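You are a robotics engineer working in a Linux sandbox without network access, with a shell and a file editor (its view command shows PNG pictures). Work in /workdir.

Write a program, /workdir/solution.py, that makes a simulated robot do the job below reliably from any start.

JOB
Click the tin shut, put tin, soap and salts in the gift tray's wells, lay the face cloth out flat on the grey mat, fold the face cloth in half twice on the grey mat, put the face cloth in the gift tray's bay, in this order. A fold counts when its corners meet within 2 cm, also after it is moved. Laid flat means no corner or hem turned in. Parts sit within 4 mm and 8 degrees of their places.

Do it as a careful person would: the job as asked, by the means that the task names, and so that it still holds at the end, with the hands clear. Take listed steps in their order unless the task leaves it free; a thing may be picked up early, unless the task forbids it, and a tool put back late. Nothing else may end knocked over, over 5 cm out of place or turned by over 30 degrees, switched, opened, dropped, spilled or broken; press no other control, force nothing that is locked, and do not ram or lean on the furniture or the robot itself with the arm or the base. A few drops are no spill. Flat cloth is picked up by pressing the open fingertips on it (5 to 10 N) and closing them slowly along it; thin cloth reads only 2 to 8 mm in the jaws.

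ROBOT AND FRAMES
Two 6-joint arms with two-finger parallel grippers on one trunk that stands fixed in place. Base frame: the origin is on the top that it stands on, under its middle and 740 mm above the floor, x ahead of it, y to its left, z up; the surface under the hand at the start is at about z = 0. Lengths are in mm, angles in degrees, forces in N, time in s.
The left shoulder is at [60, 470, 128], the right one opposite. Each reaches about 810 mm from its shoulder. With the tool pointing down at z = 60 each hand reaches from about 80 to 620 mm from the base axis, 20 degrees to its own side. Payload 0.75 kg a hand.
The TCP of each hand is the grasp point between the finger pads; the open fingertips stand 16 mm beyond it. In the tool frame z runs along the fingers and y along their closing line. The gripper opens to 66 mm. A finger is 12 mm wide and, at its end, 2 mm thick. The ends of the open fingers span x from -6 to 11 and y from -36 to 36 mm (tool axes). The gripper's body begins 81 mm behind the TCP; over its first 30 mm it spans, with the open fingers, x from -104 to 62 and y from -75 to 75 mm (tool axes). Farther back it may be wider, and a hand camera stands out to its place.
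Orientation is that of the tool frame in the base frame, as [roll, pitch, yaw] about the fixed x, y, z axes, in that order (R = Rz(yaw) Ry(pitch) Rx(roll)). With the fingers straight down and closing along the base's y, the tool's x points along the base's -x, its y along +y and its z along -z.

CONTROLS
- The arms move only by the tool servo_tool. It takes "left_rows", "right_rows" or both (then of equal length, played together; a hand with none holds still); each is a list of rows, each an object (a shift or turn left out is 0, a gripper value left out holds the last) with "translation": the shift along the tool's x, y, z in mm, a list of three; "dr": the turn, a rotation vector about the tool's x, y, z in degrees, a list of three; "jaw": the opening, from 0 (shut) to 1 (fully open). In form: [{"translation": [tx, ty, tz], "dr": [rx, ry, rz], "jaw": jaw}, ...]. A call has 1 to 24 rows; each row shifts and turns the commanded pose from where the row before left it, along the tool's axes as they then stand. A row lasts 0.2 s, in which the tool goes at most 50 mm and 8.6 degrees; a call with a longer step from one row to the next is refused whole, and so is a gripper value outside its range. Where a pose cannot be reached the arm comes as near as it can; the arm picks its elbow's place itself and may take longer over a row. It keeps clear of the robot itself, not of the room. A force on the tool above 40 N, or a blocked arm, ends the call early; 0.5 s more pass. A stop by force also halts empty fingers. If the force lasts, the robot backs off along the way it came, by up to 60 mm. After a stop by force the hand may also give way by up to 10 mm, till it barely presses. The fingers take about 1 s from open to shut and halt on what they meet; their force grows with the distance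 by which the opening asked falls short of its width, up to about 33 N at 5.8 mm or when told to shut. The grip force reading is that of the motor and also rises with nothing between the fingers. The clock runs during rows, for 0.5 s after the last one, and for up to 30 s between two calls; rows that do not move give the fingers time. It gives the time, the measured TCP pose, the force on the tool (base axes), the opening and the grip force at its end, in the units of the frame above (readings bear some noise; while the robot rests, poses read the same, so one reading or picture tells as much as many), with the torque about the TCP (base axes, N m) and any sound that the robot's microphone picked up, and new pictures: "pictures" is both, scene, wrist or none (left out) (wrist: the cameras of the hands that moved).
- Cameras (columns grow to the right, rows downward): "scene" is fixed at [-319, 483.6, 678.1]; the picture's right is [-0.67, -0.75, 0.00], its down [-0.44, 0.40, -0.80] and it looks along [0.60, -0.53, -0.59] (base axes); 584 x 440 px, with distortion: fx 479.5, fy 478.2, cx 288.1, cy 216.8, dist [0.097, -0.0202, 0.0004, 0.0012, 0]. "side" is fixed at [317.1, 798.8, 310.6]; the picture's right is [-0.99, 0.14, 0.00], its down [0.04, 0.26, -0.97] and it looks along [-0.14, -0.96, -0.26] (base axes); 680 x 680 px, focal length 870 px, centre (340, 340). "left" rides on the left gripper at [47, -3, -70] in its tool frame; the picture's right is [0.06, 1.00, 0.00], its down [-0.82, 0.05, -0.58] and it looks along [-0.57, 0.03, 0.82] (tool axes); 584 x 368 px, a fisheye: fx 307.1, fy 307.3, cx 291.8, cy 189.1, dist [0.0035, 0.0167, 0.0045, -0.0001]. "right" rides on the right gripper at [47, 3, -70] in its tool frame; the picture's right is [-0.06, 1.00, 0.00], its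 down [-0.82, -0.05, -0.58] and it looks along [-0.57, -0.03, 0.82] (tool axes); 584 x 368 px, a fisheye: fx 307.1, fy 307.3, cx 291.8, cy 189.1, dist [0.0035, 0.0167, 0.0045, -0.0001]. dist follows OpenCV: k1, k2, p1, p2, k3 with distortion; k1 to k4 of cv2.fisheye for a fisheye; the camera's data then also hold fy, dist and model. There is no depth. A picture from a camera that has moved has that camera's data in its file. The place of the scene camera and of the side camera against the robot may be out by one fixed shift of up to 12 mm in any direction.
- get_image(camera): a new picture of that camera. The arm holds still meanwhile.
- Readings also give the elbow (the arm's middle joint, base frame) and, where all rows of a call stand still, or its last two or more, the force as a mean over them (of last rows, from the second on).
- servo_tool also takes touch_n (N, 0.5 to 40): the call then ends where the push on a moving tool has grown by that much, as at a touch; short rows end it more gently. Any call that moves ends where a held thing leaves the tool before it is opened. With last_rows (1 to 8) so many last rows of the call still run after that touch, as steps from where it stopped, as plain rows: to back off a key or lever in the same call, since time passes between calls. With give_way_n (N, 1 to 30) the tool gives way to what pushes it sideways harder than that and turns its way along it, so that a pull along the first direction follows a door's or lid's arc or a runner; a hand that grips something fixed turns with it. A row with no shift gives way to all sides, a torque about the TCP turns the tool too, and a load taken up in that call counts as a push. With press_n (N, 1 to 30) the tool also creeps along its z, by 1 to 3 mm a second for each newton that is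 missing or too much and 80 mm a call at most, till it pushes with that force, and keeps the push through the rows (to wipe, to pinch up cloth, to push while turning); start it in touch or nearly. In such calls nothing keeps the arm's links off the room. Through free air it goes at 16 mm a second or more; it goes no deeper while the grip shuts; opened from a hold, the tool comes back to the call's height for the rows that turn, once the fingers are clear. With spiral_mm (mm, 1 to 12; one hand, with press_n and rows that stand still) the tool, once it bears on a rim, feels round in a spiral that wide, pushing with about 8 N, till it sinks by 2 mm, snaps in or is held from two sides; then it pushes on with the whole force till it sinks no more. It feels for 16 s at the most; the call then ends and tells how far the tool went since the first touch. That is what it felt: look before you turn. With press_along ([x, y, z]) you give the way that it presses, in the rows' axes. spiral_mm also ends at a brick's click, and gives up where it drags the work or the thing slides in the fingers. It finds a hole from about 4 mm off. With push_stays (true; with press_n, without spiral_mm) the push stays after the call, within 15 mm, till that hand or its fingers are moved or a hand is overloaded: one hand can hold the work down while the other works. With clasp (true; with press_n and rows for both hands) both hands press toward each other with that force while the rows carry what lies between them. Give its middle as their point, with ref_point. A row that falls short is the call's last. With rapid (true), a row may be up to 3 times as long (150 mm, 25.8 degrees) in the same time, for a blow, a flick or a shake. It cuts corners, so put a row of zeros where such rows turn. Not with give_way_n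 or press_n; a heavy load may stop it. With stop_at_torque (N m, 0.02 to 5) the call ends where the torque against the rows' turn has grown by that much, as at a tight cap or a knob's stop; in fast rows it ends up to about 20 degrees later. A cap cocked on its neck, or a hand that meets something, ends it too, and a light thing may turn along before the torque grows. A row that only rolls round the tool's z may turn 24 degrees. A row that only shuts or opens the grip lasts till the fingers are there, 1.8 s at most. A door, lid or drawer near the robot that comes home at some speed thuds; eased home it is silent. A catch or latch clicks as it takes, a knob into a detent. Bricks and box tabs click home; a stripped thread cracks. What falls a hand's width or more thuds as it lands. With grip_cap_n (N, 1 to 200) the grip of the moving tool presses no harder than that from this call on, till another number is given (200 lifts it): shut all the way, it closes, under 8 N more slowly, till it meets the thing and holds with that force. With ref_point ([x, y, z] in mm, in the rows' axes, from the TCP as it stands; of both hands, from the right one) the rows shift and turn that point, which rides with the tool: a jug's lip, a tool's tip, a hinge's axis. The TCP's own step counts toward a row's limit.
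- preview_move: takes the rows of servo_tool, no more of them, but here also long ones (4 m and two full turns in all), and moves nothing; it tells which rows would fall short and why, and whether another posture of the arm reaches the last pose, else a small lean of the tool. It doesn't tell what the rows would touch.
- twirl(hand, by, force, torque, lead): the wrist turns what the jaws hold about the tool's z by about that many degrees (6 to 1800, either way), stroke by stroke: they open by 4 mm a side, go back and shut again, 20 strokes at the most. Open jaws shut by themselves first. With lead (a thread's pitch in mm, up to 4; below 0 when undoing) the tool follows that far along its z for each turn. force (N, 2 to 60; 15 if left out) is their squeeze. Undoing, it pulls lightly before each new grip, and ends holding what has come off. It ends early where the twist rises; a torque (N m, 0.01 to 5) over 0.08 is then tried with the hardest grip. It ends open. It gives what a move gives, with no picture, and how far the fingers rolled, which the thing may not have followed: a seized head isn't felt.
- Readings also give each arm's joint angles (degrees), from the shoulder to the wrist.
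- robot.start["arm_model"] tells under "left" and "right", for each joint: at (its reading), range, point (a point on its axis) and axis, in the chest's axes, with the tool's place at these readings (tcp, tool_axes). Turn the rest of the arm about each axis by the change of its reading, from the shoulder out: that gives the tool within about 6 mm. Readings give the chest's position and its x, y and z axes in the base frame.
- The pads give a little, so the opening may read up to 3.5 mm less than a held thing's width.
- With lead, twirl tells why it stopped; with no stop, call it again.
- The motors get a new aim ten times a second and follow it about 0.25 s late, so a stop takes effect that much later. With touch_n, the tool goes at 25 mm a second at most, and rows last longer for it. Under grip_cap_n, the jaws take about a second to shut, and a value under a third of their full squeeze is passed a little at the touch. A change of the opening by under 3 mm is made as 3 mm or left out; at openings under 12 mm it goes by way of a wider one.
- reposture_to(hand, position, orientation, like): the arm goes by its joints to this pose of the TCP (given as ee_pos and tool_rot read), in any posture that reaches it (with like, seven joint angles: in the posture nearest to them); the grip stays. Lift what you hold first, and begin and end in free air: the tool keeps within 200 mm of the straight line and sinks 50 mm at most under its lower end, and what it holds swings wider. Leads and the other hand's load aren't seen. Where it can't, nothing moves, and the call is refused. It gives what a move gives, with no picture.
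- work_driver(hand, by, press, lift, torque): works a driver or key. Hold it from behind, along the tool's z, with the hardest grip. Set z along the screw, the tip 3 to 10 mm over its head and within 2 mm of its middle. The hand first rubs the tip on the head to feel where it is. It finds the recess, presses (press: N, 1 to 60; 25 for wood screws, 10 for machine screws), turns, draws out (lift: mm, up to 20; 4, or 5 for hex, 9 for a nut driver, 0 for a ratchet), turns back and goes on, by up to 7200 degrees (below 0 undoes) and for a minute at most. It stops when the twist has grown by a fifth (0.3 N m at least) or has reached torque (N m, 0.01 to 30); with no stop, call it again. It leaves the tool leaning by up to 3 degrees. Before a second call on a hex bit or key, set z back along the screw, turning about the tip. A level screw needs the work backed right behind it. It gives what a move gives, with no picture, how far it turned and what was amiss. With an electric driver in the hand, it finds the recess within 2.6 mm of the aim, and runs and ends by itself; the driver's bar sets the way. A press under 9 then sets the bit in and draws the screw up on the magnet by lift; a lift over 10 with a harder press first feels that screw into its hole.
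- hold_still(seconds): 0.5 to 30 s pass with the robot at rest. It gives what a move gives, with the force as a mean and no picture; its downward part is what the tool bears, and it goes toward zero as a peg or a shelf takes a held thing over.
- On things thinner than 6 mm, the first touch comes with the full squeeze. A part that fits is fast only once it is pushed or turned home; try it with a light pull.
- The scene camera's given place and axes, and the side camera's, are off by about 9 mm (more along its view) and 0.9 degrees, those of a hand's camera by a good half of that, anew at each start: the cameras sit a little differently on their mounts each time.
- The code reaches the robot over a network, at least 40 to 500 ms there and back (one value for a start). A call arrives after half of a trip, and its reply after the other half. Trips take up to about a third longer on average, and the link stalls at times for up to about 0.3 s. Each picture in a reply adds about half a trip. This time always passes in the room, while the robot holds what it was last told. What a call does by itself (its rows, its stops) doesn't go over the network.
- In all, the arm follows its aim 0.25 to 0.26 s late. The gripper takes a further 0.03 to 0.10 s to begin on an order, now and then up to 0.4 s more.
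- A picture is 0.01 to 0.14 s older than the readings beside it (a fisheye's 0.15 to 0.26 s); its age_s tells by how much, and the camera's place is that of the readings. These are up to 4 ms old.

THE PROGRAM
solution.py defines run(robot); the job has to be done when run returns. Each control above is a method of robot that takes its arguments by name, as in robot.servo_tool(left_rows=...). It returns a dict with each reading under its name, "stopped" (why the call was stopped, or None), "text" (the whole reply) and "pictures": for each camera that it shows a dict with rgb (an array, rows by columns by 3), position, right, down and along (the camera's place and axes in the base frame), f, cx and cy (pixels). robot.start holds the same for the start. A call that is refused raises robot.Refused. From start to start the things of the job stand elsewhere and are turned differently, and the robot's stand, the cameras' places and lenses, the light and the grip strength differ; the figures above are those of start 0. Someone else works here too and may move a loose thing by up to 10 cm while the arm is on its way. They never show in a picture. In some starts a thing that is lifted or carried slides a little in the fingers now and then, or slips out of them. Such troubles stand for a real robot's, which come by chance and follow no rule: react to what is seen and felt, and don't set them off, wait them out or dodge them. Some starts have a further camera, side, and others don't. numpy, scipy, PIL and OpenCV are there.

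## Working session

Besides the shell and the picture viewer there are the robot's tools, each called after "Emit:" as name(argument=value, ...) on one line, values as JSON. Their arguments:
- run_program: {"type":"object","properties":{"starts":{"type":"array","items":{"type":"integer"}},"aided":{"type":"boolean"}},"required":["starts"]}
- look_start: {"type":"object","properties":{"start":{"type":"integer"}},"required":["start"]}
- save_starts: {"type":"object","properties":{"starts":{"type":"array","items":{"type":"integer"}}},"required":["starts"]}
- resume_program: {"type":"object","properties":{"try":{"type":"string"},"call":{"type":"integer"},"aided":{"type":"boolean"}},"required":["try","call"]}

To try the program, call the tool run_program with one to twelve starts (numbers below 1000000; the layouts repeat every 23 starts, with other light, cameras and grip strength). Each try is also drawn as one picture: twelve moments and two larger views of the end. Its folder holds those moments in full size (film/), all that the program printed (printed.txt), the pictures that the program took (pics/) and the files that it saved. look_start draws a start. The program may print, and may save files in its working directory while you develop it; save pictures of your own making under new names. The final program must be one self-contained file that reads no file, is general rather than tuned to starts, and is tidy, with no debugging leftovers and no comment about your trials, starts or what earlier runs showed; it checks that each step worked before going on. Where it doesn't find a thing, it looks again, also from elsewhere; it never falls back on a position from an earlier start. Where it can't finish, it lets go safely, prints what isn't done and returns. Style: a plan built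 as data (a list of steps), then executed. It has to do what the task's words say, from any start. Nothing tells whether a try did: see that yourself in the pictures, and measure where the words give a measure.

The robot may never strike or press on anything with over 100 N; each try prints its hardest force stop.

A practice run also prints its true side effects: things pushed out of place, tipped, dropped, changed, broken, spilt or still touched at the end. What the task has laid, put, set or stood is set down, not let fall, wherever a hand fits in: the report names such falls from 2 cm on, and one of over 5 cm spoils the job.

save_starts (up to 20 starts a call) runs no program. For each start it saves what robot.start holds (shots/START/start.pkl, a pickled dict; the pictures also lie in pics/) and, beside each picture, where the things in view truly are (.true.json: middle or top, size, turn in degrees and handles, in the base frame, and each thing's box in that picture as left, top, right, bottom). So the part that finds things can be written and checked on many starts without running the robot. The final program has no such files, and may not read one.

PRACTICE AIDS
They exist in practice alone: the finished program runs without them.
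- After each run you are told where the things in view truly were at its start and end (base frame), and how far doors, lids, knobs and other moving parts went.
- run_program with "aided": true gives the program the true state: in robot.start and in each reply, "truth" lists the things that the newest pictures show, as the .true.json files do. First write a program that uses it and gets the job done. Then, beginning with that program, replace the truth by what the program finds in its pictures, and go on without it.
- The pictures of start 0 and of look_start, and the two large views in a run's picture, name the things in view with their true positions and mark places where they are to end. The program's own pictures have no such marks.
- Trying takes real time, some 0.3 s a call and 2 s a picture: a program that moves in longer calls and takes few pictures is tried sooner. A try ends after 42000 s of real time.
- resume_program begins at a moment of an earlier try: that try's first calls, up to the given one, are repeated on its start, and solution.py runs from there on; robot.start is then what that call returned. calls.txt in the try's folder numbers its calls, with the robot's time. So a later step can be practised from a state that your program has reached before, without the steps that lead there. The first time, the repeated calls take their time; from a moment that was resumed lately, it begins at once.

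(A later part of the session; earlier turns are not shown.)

```bash
cd /workdir; wc -l src/*.py
```

```text
   291 src/a_base.py
    86 src/b_rig.py
   229 src/c_edges.py
   250 src/d_world.py
   175 src/e_cloth_view.py
   148 src/f_parts_view.py
   380 src/g_packer.py
   276 src/h_hands.py
   298 src/i_folder.py
    59 src/z_plan.py
  2192 total
```

```bash
cd /workdir; cat src/i_folder.py
```

```text
# ---------------------------------------------------------------- laying out, folding and packing the cloth

class Folder:
    """The steps with the face cloth."""

    SKEW, OVER_RIGHT, OVER_LEFT, ASIDE, FOLDED_X = 8.7, 6.5, -4.5, -2.0, 150.0
    BITE, PRESS = 19, 13
    LIFTING = ((3, 40), (22, 97), (62, 159), (80, 212))
    LAYING = ((133, 204), (133, 146), (119, 115), (80, 75), (40, 35), (14, 9), (0, 0))

    def __init__(self, world, packer):
        self.world, self.packer, self.hands = world, packer, Hands(world)
        self.left, self.right = world.arms
        self.tray_home = self.goal = self.view = None
        self.folds = 0

    # ------------------------------------------------------------ room on the mat

    def tray_edge(self):
        """How far to the right the tray reaches."""
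        return carry(self.world.tray, raised(box_corners((0, 0), TRAY_SIZE), 0))[:, 1].min()

    def make_room(self):
        """Choose the cloth's place on the mat, and slide the tray off it if need be."""
        mat, slack = self.world.mat[:2, 3], (np.array(MAT_SIZE) - CLOTH_SIDE) / 2 - 14
        beside = self.tray_edge() - CLOTH_SIDE / 2 - 18
        self.goal = np.clip([215, beside if -186 < beside < -150 else -150], mat - slack, mat + slack)
        lack = self.goal[1] - beside
        if lack > 3:
            self.tray_home = self.world.tray[:2, 3] if self.tray_home is None else self.tray_home
            self.packer.slide_tray(self.world.tray[:2, 3] + [0, lack + 25])

    def put_tray_back(self):
        if self.tray_home is not None:
            self.packer.slide_tray(self.tray_home)

    # ------------------------------------------------------------ seeing

    def find(self, point=None, height=CLOTH_HEIGHT, scale=1.0, first=None):
        """Look at the cloth where it is expected, else all over the table."""
        spots = [(self.right, self.goal + offset) for offset in ([80, -280], [0, 0], [220, -100], [120, -450])]
        spots += [(self.left, self.world.tray[:2, 3]), (self.left, np.array([400.0, 150.0]))]
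        for arm, spot in ([] if point is None else [(first or self.right, point)]) + spots:
            self.view = self.hands.view(arm, spot, height, scale)
            if self.view is not None:
                return self.view
            scale = 1.0
        raise Trouble("the face cloth could not be found")

    def lies_flat(self):
        sheet = Sheet(self.view.outline)
        print("!  sheet %.2f" % (self.view.area / CLOTH_SIDE ** 2), sheet.sides.round(), "%.1f" % sheet.misfit, self.view.whole, tell(self))  # DEBUG
        return self.view.whole and sheet.misfit < 13 and np.abs(sheet.sides - CLOTH_SIDE).max() < 12

    def lies_as_strip(self):
        strip = Sheet(self.view.outline)
        print("!  strip", strip.sides.round(), "%.1f" % strip.misfit)  # DEBUG
        return strip.misfit < 24 and 115 < strip.size[0] < 165 and 260 < strip.size[1] < 310

    def lies_as_square(self):
        square = Sheet(self.view.outline)
        print("!  square", square.sides.round(), "%.1f" % square.misfit)  # DEBUG
        return square.misfit < 28 and 110 < square.size.min() and square.size.max() < 170

    def lies_in_bay(self):
        outline = carry(inverse(self.world.tray), raised(self.view.outline, 0))
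        return np.percentile(outside_box(outline, BAY_CENTRE, BAY_SIZE), 95) < 6

    def next_action(self):
        """Look at the cloth afresh and tell which action its state calls for."""
        self.find(None if self.view is None else self.view.middle, LAYER * 2 ** self.folds - 3)
        if self.folds == 2 and self.lies_in_bay():
            return self.put_tray_back
        if outside_box(carry(inverse(self.world.tray), raised(self.view.middle, 0)), (0, 0), TRAY_SIZE) < 0:
            raise Trouble("the face cloth lies across the gift tray")
        if self.folds == 2 and self.lies_as_square():
            return self.pack
        if self.folds and self.lies_as_strip():
            return self.fold_twice
        return self.lay_flat

    def clean_corners(self):
        corners = [corner for corner in self.view.corners() if corner.flaw < 6]
        print("   corners", [(c.point.round(), round(c.inward), round(float(c.flaw), 1)) for c in corners])  # DEBUG
        return corners

    def left_reaches(self, corner):
        return self.hands.leaned(self.left, stance(corner.inside(24), 0, -90), most=30) is not None

    def overhang(self, sheet):
        return outside_box(carry(inverse(self.world.mat), raised(sheet.corners, 0)), (0, 0), MAT_SIZE).max()

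    # ------------------------------------------------------------ laying out

    def draw_out(self):
        """Draw the heap by its best corner to the far left of the mat."""
        end = np.array([425.0, min(max(self.goal[1] + 115, -25), self.tray_edge() - 30)])
        corners = self.clean_corners()
        if corners:
            start = min(corners, key=lambda corner: corner.flaw + norm(corner.point - end) / 40).inside(22)
        else:
            start = self.view.front(unit(end - self.view.middle), 18)
        self.hands.slide({self.right: (start, end)})
        self.find(end + unit(start - end) * 150)

    def swing_round(self):
        """Draw the corner that is to lie near and left toward its place, which frees the corner next to it."""
        end = np.array([190.0, self.goal[1] + 115])
        start = min(self.clean_corners(), key=lambda corner: norm(corner.point - end)).inside(22)
        print("!  swing", start.round(), end.round())  # DEBUG
        self.hands.slide({self.right: (start, end)})
        self.find(self.goal + [60, -20])

    def near_hem(self):
        """Two neighbouring corners, left and right, by which both hands can draw the cloth to its place."""
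        pairs = [(a, b) for a, b in product(self.clean_corners(), repeat=2)
                 if 200 < norm(a.point - b.point) < 295 and 62 < bearing(a.point - b.point) < 150
                 and (self.view.middle - a.point) @ across(b.point - a.point) > 0 and self.left_reaches(a)]
        return min(pairs, default=None,
                   key=lambda pair: pair[0].flaw + pair[1].flaw + abs(bearing(pair[0].point - pair[1].point) - 90) / 3)

    def spread(self, hem):
        """Draw the hem taut and square to the mat, then toward the robot."""
        starts = [corner.inside(24) for corner in hem]
        ends = np.array([102.0, self.goal[1]]) + [[0, 133], [0, -128]]
        x = max(min(start[0] for start in starts) - 10, ends[0][0])
        self.hands.slide({arm: (start, np.array([x, end[1]]), end)
                          for arm, start, end in zip((self.left, self.right), starts, ends)})
        self.find(self.goal)

    def free_run(self, start, way, most):
        """How far a fingertip can draw the cloth that way before it nears the tray, the robot or the wall."""
        for length in range(0, int(most), 5):
            point = start + way * (length + 5)
            if (point[0] > 530 and way[0] > 0 or point[0] < (110 if point[1] > -130 else 40) and way[0] < 0
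                    or point[1] > self.tray_edge() - 28 and way[1] > 0 or point[1] < -580 and way[1] < 0
                    or not 175 < norm(point - self.right.base) < 660):
                return length
        return most

    def draw(self, way, length):
        start = self.view.front(way, 18)
        shift = way * self.free_run(start, way, length)
        print("!  draw", start.round(), shift.round())  # DEBUG
        self.hands.slide({self.right: (start, start + shift)})
        self.find(self.view.middle + shift)

    def move_by(self, shift):
        """Draw the flat cloth by a shift, or by as much of it as there is room for."""
        def gain(way):
            wanted = max(shift @ way, 0)
            return wanted ** 2 - (wanted - min(self.free_run(self.view.front(way, 18), way, wanted), wanted)) ** 2

        way = max((heading(bearing(shift) + more) for more in sorted(range(-60, 61, 15), key=abs)), key=gain)
        self.draw(way, shift @ way + 8)

    def unroll(self):
        """Draw the cloth away from what is turned under, which rolls out behind it."""
        square = self.view.full_square()
        rim = np.vstack([line_edge(a, b, 10)[:, :2] for a, b in zip(square, np.roll(square, -1, 0))] + [square])
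        lack = np.maximum(outside_polygon(rim, self.view.outline), 0.1)
        way = -unit(lack ** 2 @ (rim - square.mean(0)))
        length = 2 * lack.max() + 90
        short = length - self.free_run(self.view.front(way, 18), way, length)
        if short > 30:
            self.draw(-way, short)
        self.draw(way, length)

    def lay_flat(self):
        self.folds = 0
        self.find()
        for attempt in range(3):
            if self.view.area < (0.45 if attempt else 0.8) * CLOTH_SIDE ** 2:
                self.draw_out()
        self.smooth()

    def smooth(self):
        spread = False
        for attempt in range(8):
            if self.lies_flat():
                sheet = Sheet(self.view.outline)
                shift, askew = self.goal - sheet.middle, abs(bearing(sheet.ahead))
                print("!  place", shift.round(), round(askew), round(self.overhang(sheet)))  # DEBUG
                if askew < 11 and np.all(np.abs(shift) < [32, 22]) and self.overhang(sheet) < 3 * attempt + 2:
                    return
                if askew < 7:
                    self.move_by(shift)
                elif shift[0] < -45 and self.left_reaches(sheet.corner(2)):
                    self.spread((sheet.corner(2), sheet.corner(3)))
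                else:
                    self.move_by(shift + [90, 0])
            elif self.near_hem() and not spread:
                self.spread(self.near_hem())
                spread = True
            elif attempt == 0 and self.clean_corners():
                self.swing_round()
            else:
                self.unroll()
        raise Trouble("the face cloth would not lie flat")

    # ------------------------------------------------------------ folding

    def fold_once(self):
        """Turn the far hem over toward the robot, askew by what the second fold will take back."""
        sheet = Sheet(self.view.outline)
        far_right, far_left, near_left, near_right = sheet.corners
        side = unit(near_left - near_right)
        way, twist = across(side), math.degrees((self.OVER_LEFT - self.OVER_RIGHT) / CLOTH_SIDE)
        hems = [Hem(self.left, (far_left, far_right), (near_left, near_right), 25, 1,
                    side * self.SKEW + way * self.OVER_LEFT, twist),
                Hem(self.right, (far_right, far_left), (near_right, near_left), 25, 1,
                    side * self.SKEW + way * self.OVER_RIGHT, twist)]
        self.hands.turn_over(hems, self.FOLDED_X - min(near_left[0], near_right[0]) - Hem.DRAG)
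        self.folds = 1
        self.find(hems[0].lying - side * 140 - way * 70, 2 * LAYER - 3, 0.8)
        if not self.lies_as_strip():
            raise Trouble("the first fold's corners do not meet")

    def fold_twice(self):
        """Turn the strip's right end over onto its left end."""
        strip = Sheet(self.view.outline)
        far_right, far_left, near_left, near_right = strip.corners
        hem = Hem(self.right, (near_right, far_right), (near_left, far_left), 50, 2,
                  strip.ahead * self.ASIDE, length=strip.size[1])
        self.hands.turn_over([hem], min(near_left[1] + 70 - self.tray_edge(), near_right[1] + 335, 50))
        self.folds = 2
        self.hands.wipe(hem)
        self.find(hem.lying + (hem.along - hem.way) * 70, 3 * LAYER, 0.65)
        if not self.lies_as_square():
            raise Trouble("the second fold's corners do not meet")

    # ------------------------------------------------------------ packing

    def corner_grip(self, square):
        """A pose that pinches an open edge beside the four corners, and the way from there into the cloth."""
        corner, arm = square.corners[2], self.left
        legs = unit(square.corners[[1, 3]] - corner)
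        for side, tilt, flip in product((1, 0), sorted(range(-28, 29, 4), key=abs), (0, 180)):
            along, inward = legs[side], legs[1 - side]
            point = corner + along * 31 + inward * self.BITE
            pose = swung(stance(point, 0, arm.facing(point, bearing(along) + flip), along * tilt), inward * 13)
            if all(self.hands.fits(arm, shifted(pose, up=up)) for up in (0, 60)):
                return pose, inward
        raise Trouble("the folded face cloth is out of reach")

    def way_into_bay(self, grip, diagonal, middle):
        """A path that lays the hanging cloth along a diagonal of the bay; `middle` is from the grip."""
        tray, choices = self.world.tray, []
        for quarter in range(4):
            spin = bearing(tray[:, 0]) + 45 + 90 * quarter - bearing(diagonal)
            turned = turn([0, 0, spin])[:2, :2]
            point = carry(tray, raised(BAY_CENTRE, 0))[:2] - turned @ middle
            end = stance(point, BAY_FLOOR + 13, self.left.facing(point, grip[3] + spin), turned @ grip[4:])
            wished = [shifted(end, turned @ diagonal * run, rise) for run, rise in self.LAYING]
            path = [self.hands.leaned(self.left, pose, most=21) for pose in wished]
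            if all(pose is not None for pose in path):
                choices.append((abs(end[3] - grip[3]) + 8 * norm(np.subtract(path, wished)[:, 4:]).max(), path))
        if not choices:
            raise Trouble("the bay is out of reach")
        return min(choices, key=lambda choice: choice[0])[1]

    def pack(self):
        """Take the folded cloth by its four corners, so that they stay together, and lay it in the bay."""
        hands, arm, square = self.hands, self.left, Sheet(self.view.outline)
        self.packer.find_tray()
        corner, diagonal = square.corners[2], unit(square.middle - square.corners[2])
        grip, inward = self.corner_grip(square)
        path = self.way_into_bay(grip, diagonal, square.middle - grip[:2] - inward * 15)
        self.world.park(self.right)
        self.world.travel(arm, shifted(grip, up=60), jaw=FULL_GAP, rest=2, pictures="wrist")
        seen = hands.close_view(arm, 2.5 * LAYER).corner_near(corner, unit(square.corners[[1, 3]] - corner) * 70)
        print("!  stack", grip.round(), None if seen is None else (seen - corner).round(1), uv(self, across(square.ahead), seen))  # DEBUG
        if seen is None:
            raise Trouble("the folded face cloth is not where it was")
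        grip = shifted(grip, seen - corner)
        hands.pinch({arm: grip}, 14, self.PRESS, FULL_GAP)
        print("!  took", arm.gap, (arm.pose() - grip)[:3].round(), tell(self))  # DEBUG
        hands.carry({arm: [hands.reach(arm, shifted(grip, diagonal * run, rise)) for run, rise in self.LIFTING]}, 90)
        print("!  hang", arm.gap, tell(self), path[0].round(), path[-1].round())  # DEBUG
        self.world.travel(arm, path[0], height=212, speed=120)
        hands.carry({arm: path[1:]}, 90)
        print("!  laid", arm.gap, tell(self))  # DEBUG
        hands.rig.stay([arm], 5, jaw=FULL_GAP)
        hands.rise([arm])
        T = turn([0, 0, path[-1][3] - grip[3]])[:2, :2]  # DEBUG
        print("!  free", tell(self, T @ across(square.ahead)))  # DEBUG
        self.find(carry(self.world.tray, raised(BAY_CENTRE, 0))[:2], BAY_FLOOR + 3 * LAYER, 0.65, arm)
        print("!  bay", tell(self, T @ across(square.ahead)), (carry(inverse(self.world.tray), raised(self.view.middle, 0))[:2] - BAY_CENTRE).round())  # DEBUG
        if not self.lies_in_bay():
            raise Trouble("the face cloth does not lie in the bay")

    def inspect(self):
        if not self.lies_as_square():
            self.find(self.view.middle, BAY_FLOOR + 3 * LAYER, 0.8, self.left)
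            if not self.lies_as_square():
                raise Trouble("the face cloth's corners have come apart")
```

```bash
cd /workdir; cat src/e_cloth_view.py
```

```text
# ---------------------------------------------------------------- the cloth in pictures

CLOTH_SIDE, CLOTH_HEIGHT, LAYER = 280.0, 3.0, 6.0


def fit_line(points):
    """A point on the best line, its direction (first point to last) and the points' scatter."""
    middle = points.mean(0)
    _, spread, axes = np.linalg.svd(points - middle, full_matrices=False)
    return middle, axes[0] * np.sign(axes[0] @ (points[-1] - points[0])), spread[1] / math.sqrt(len(points))


def meeting(point_a, way_a, point_b, way_b):
    return point_a + way_a * ((point_b - point_a) @ across(way_b)) / (way_a @ across(way_b) + 1e-9)


class Corner:
    """A corner of the cloth's outline; `flaw` is small for a true corner that lies flat."""

    def __init__(self, point, inward, angle, flaw):
        self.point, self.inward, self.angle, self.flaw = point, inward, angle, flaw

    def inside(self, depth):
        return self.point + depth * heading(self.inward)


def outside_polygon(points, polygon):
    """How far each point lies outside a polygon; below 0 inside it."""
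    polygon = np.asarray(polygon, np.float32)
    return np.array([-cv2.pointPolygonTest(polygon, (float(x), float(y)), True) for x, y in points])


class Sheet:
    """The four-sided figure that fits an outline. Its corners: far right, far left, near left, near right."""

    def __init__(self, outline):
        corners = cv2.boxPoints(cv2.minAreaRect(outline.astype(np.float32))).astype(float)
        corners = np.array(sorted(corners, key=lambda corner: (bearing(corner - corners.mean(0)) + 90) % 360))
        for reach in (16, 6, 4):
            lines = [self.edge(outline, a, b, reach) for a, b in zip(corners, np.roll(corners, -1, 0))]
            corners = np.array([meeting(*lines[k - 1], *lines[k]) for k in range(4)])
        self.corners, self.middle = corners, corners.mean(0)
        self.sides = norm(np.roll(corners, -1, 0) - corners)
        self.ahead = unit(corners[0] + corners[1] - corners[2] - corners[3])
        self.size = np.array([self.sides[1::2].mean(), self.sides[::2].mean()])
        self.misfit = max(np.abs(outside_polygon(outline, corners)).max(), outside_polygon(corners, outline).max() - 2)

    @staticmethod
    def edge(outline, start, end, reach):
        way = unit(end - start)
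        share = (outline - start) @ way / norm(end - start)
        near = (np.abs((outline - start) @ across(way)) < reach) & (np.abs(share - 0.5) < 0.44)
        return fit_line(outline[near][np.argsort(share[near])])[:2] if near.sum() > 12 else (start, way)

    def corner(self, index):
        return Corner(self.corners[index], bearing(self.middle - self.corners[index]), 90.0, 0.0)


class ClothView:
    """The cloth's outline on the table, anticlockwise in steps of 2 mm, from one picture."""

    STEP = 2.0

    def __init__(self, camera, z=CLOTH_HEIGHT, surely=False):
        self.camera, self.clear = camera, clear_mask(camera.rgb, 3, surely)
        self.outline, self.open = np.zeros((0, 2)), np.zeros(0, bool)
        red, green, blue = np.moveaxis(cv2.GaussianBlur(camera.rgb, (0, 0), 0.8).astype(int), -1, 0)
        pink, glare = cloth_mask(camera.rgb), (red > 240) & (blue > 185) & (green - blue < 24)
        labels, _ = ndimage.label(pink | glare)
        patches = []
        for label in np.flatnonzero(np.bincount(labels[pink], minlength=1) > 300):
            pixels = np.argwhere(pink & (labels == label))[:, ::-1]
            middle = camera.on_plane(pixels.mean(0), z)
            if -120 < middle[0] < 620 and abs(middle[1]) < 750:
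                patches.append((labels == label) & hull_mask(pixels, pink.shape))
        self.mask = ndimage.binary_fill_holes(max(patches, key=np.sum)) if patches else None
        if patches:
            self.trace(z)

    def trace(self, z):
        fine = cv2.resize(cv2.GaussianBlur(self.mask.astype(np.float32), (0, 0), 0.6), None, fx=3, fy=3)
        contours, _ = cv2.findContours((fine > 0.5).astype(np.uint8), cv2.RETR_EXTERNAL, cv2.CHAIN_APPROX_NONE)
        pixels = ndimage.gaussian_filter1d((max(contours, key=len)[:, 0] - 1) / 3, 2, axis=0, mode="wrap")
        points = self.camera.on_plane(pixels, z)[:, :2]
        free = sample(self.clear.astype(np.uint8), pixels, 0) > 0
        if cv2.contourArea(points.astype(np.float32), True) < 0:
            points, free = points[::-1], free[::-1]
        along = np.r_[0, np.cumsum(np.minimum(norm(np.diff(points, axis=0)), 10))]
        marks = np.arange(0, along[-1], self.STEP)
        self.outline = np.stack([np.interp(marks, along, values) for values in points.T], -1)
        self.open = np.interp(marks, along, free) > 0.99

    @property
    def whole(self):
        return len(self.open) > 0 and self.open.mean() > 0.99

    @property
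    def area(self):
        return cv2.contourArea(self.outline.astype(np.float32)) if len(self.outline) else 0.0

    @property
    def middle(self):
        moments = cv2.moments(self.outline.astype(np.float32))
        return np.array([moments["m10"], moments["m01"]]) / moments["m00"]

    def front(self, way, depth):
        """The point `depth` inside the outline, straight that way from its middle."""
        ray = self.middle + np.outer(np.arange(0, 260, 2.0), way)
        return ray[max(np.flatnonzero(outside_polygon(ray, self.outline) < -depth), default=0)]

    def corner_near(self, corner, legs, reach=45.0):
        """The corner expected near that point, whose two edges run about along `legs`; None if it does not show."""
        if not len(self.outline):
            return None
        normals = across(unit(np.roll(self.outline, -2, 0) - np.roll(self.outline, 2, 0)))
        ways = unit(legs)
        edges = [self.outline[self.open & (normals @ other > 0.85)] for other in ways[::-1]]
        shifts = np.arange(-reach, reach + 1, 3.0)
        best = (0.0, None)
        for angle in range(-16, 17, 2):
            axes = ways @ turn([0, 0, angle])[:2, :2].T
            votes = []
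            for edge, order, length in zip(edges, (1, -1), norm(legs)):
                along, off = ((edge - corner) @ np.linalg.inv(axes[::order])).T
                within = np.abs(along - shifts[:, None] - length / 2) < length / 2
                votes.append(within @ np.exp(-((off[:, None] - shifts) / 3) ** 2))
            score = votes[0] * votes[1].T
            if score.max() > best[0]:
                best = (score.max(), corner + shifts[list(np.unravel_index(score.argmax(), score.shape))] @ axes, axes)
        if best[0] < 40:
            return None
        _, corner, axes = best
        lines = []
        for edge, way, length in zip(edges, axes, norm(legs)):
            along = (edge - corner) @ way
            near = (np.abs((edge - corner) @ across(way)) < 4) & (along > 0) & (along < length)
            points = edge[near][np.argsort(along[near])]
            lines.append(fit_line(points)[:2] if np.ptp(along[near]) > 35 else (points.mean(0), way))
        return meeting(*lines[0], *lines[1])

    def full_square(self):
        """The corners of the square that the cloth would cover if it lay open."""
        best = (-1.0, None)
        for angle in range(90):
            axes = np.array([heading(angle), heading(angle + 90)])
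            local = self.outline @ axes.T
            ends = np.array([np.percentile(local, 2, 0) + CLOTH_SIDE / 2, np.percentile(local, 98, 0) - CLOTH_SIDE / 2])
            for x, y in np.ndindex(2, 2):
                centre = np.array([ends[x, 0], ends[y, 1]])
                score = np.exp(-(outside_box(local, centre, (CLOTH_SIDE, CLOTH_SIDE)) / 4) ** 2).sum()
                if score > best[0]:
                    best = (score, box_corners(centre, (CLOTH_SIDE, CLOTH_SIDE)) @ axes)
        return best[1]

    def corners(self, leg=34):
        """The outline's sharp corners, the best first."""
        count, far, near = len(self.outline), round(leg / self.STEP), 3
        if count < 4 * far:
            return []
        before, after = (unit(np.roll(self.outline, shift, 0) - self.outline) for shift in (7, -7))
        bend = np.where((across(after) * before).sum(1) > 0, (before * after).sum(1), -1)
        found = []
        for index in np.flatnonzero((bend > -0.62) & (bend == ndimage.maximum_filter1d(bend, 13, mode="wrap"))):
            legs = [(index + way * np.arange(near, far + 1)) % count for way in (-1, 1)]
            if not self.open[(index + np.arange(-10, 11)) % count].all():
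                continue
            legs = [leg[np.logical_and.accumulate(self.open[leg])] for leg in legs]
            (point_a, way_a, scatter_a), (point_b, way_b, scatter_b) = (fit_line(self.outline[leg]) for leg in legs)
            point = meeting(point_a, way_a, point_b, way_b)
            angle = math.degrees(math.acos(np.clip(way_a @ way_b, -1, 1)))
            flaw = abs(angle - 90) / 10 + scatter_a + scatter_b + norm(self.outline - point).min() / 2
            found.append(Corner(point, bearing(way_a + way_b), angle, flaw))
        return sorted(found, key=lambda corner: corner.flaw)
```

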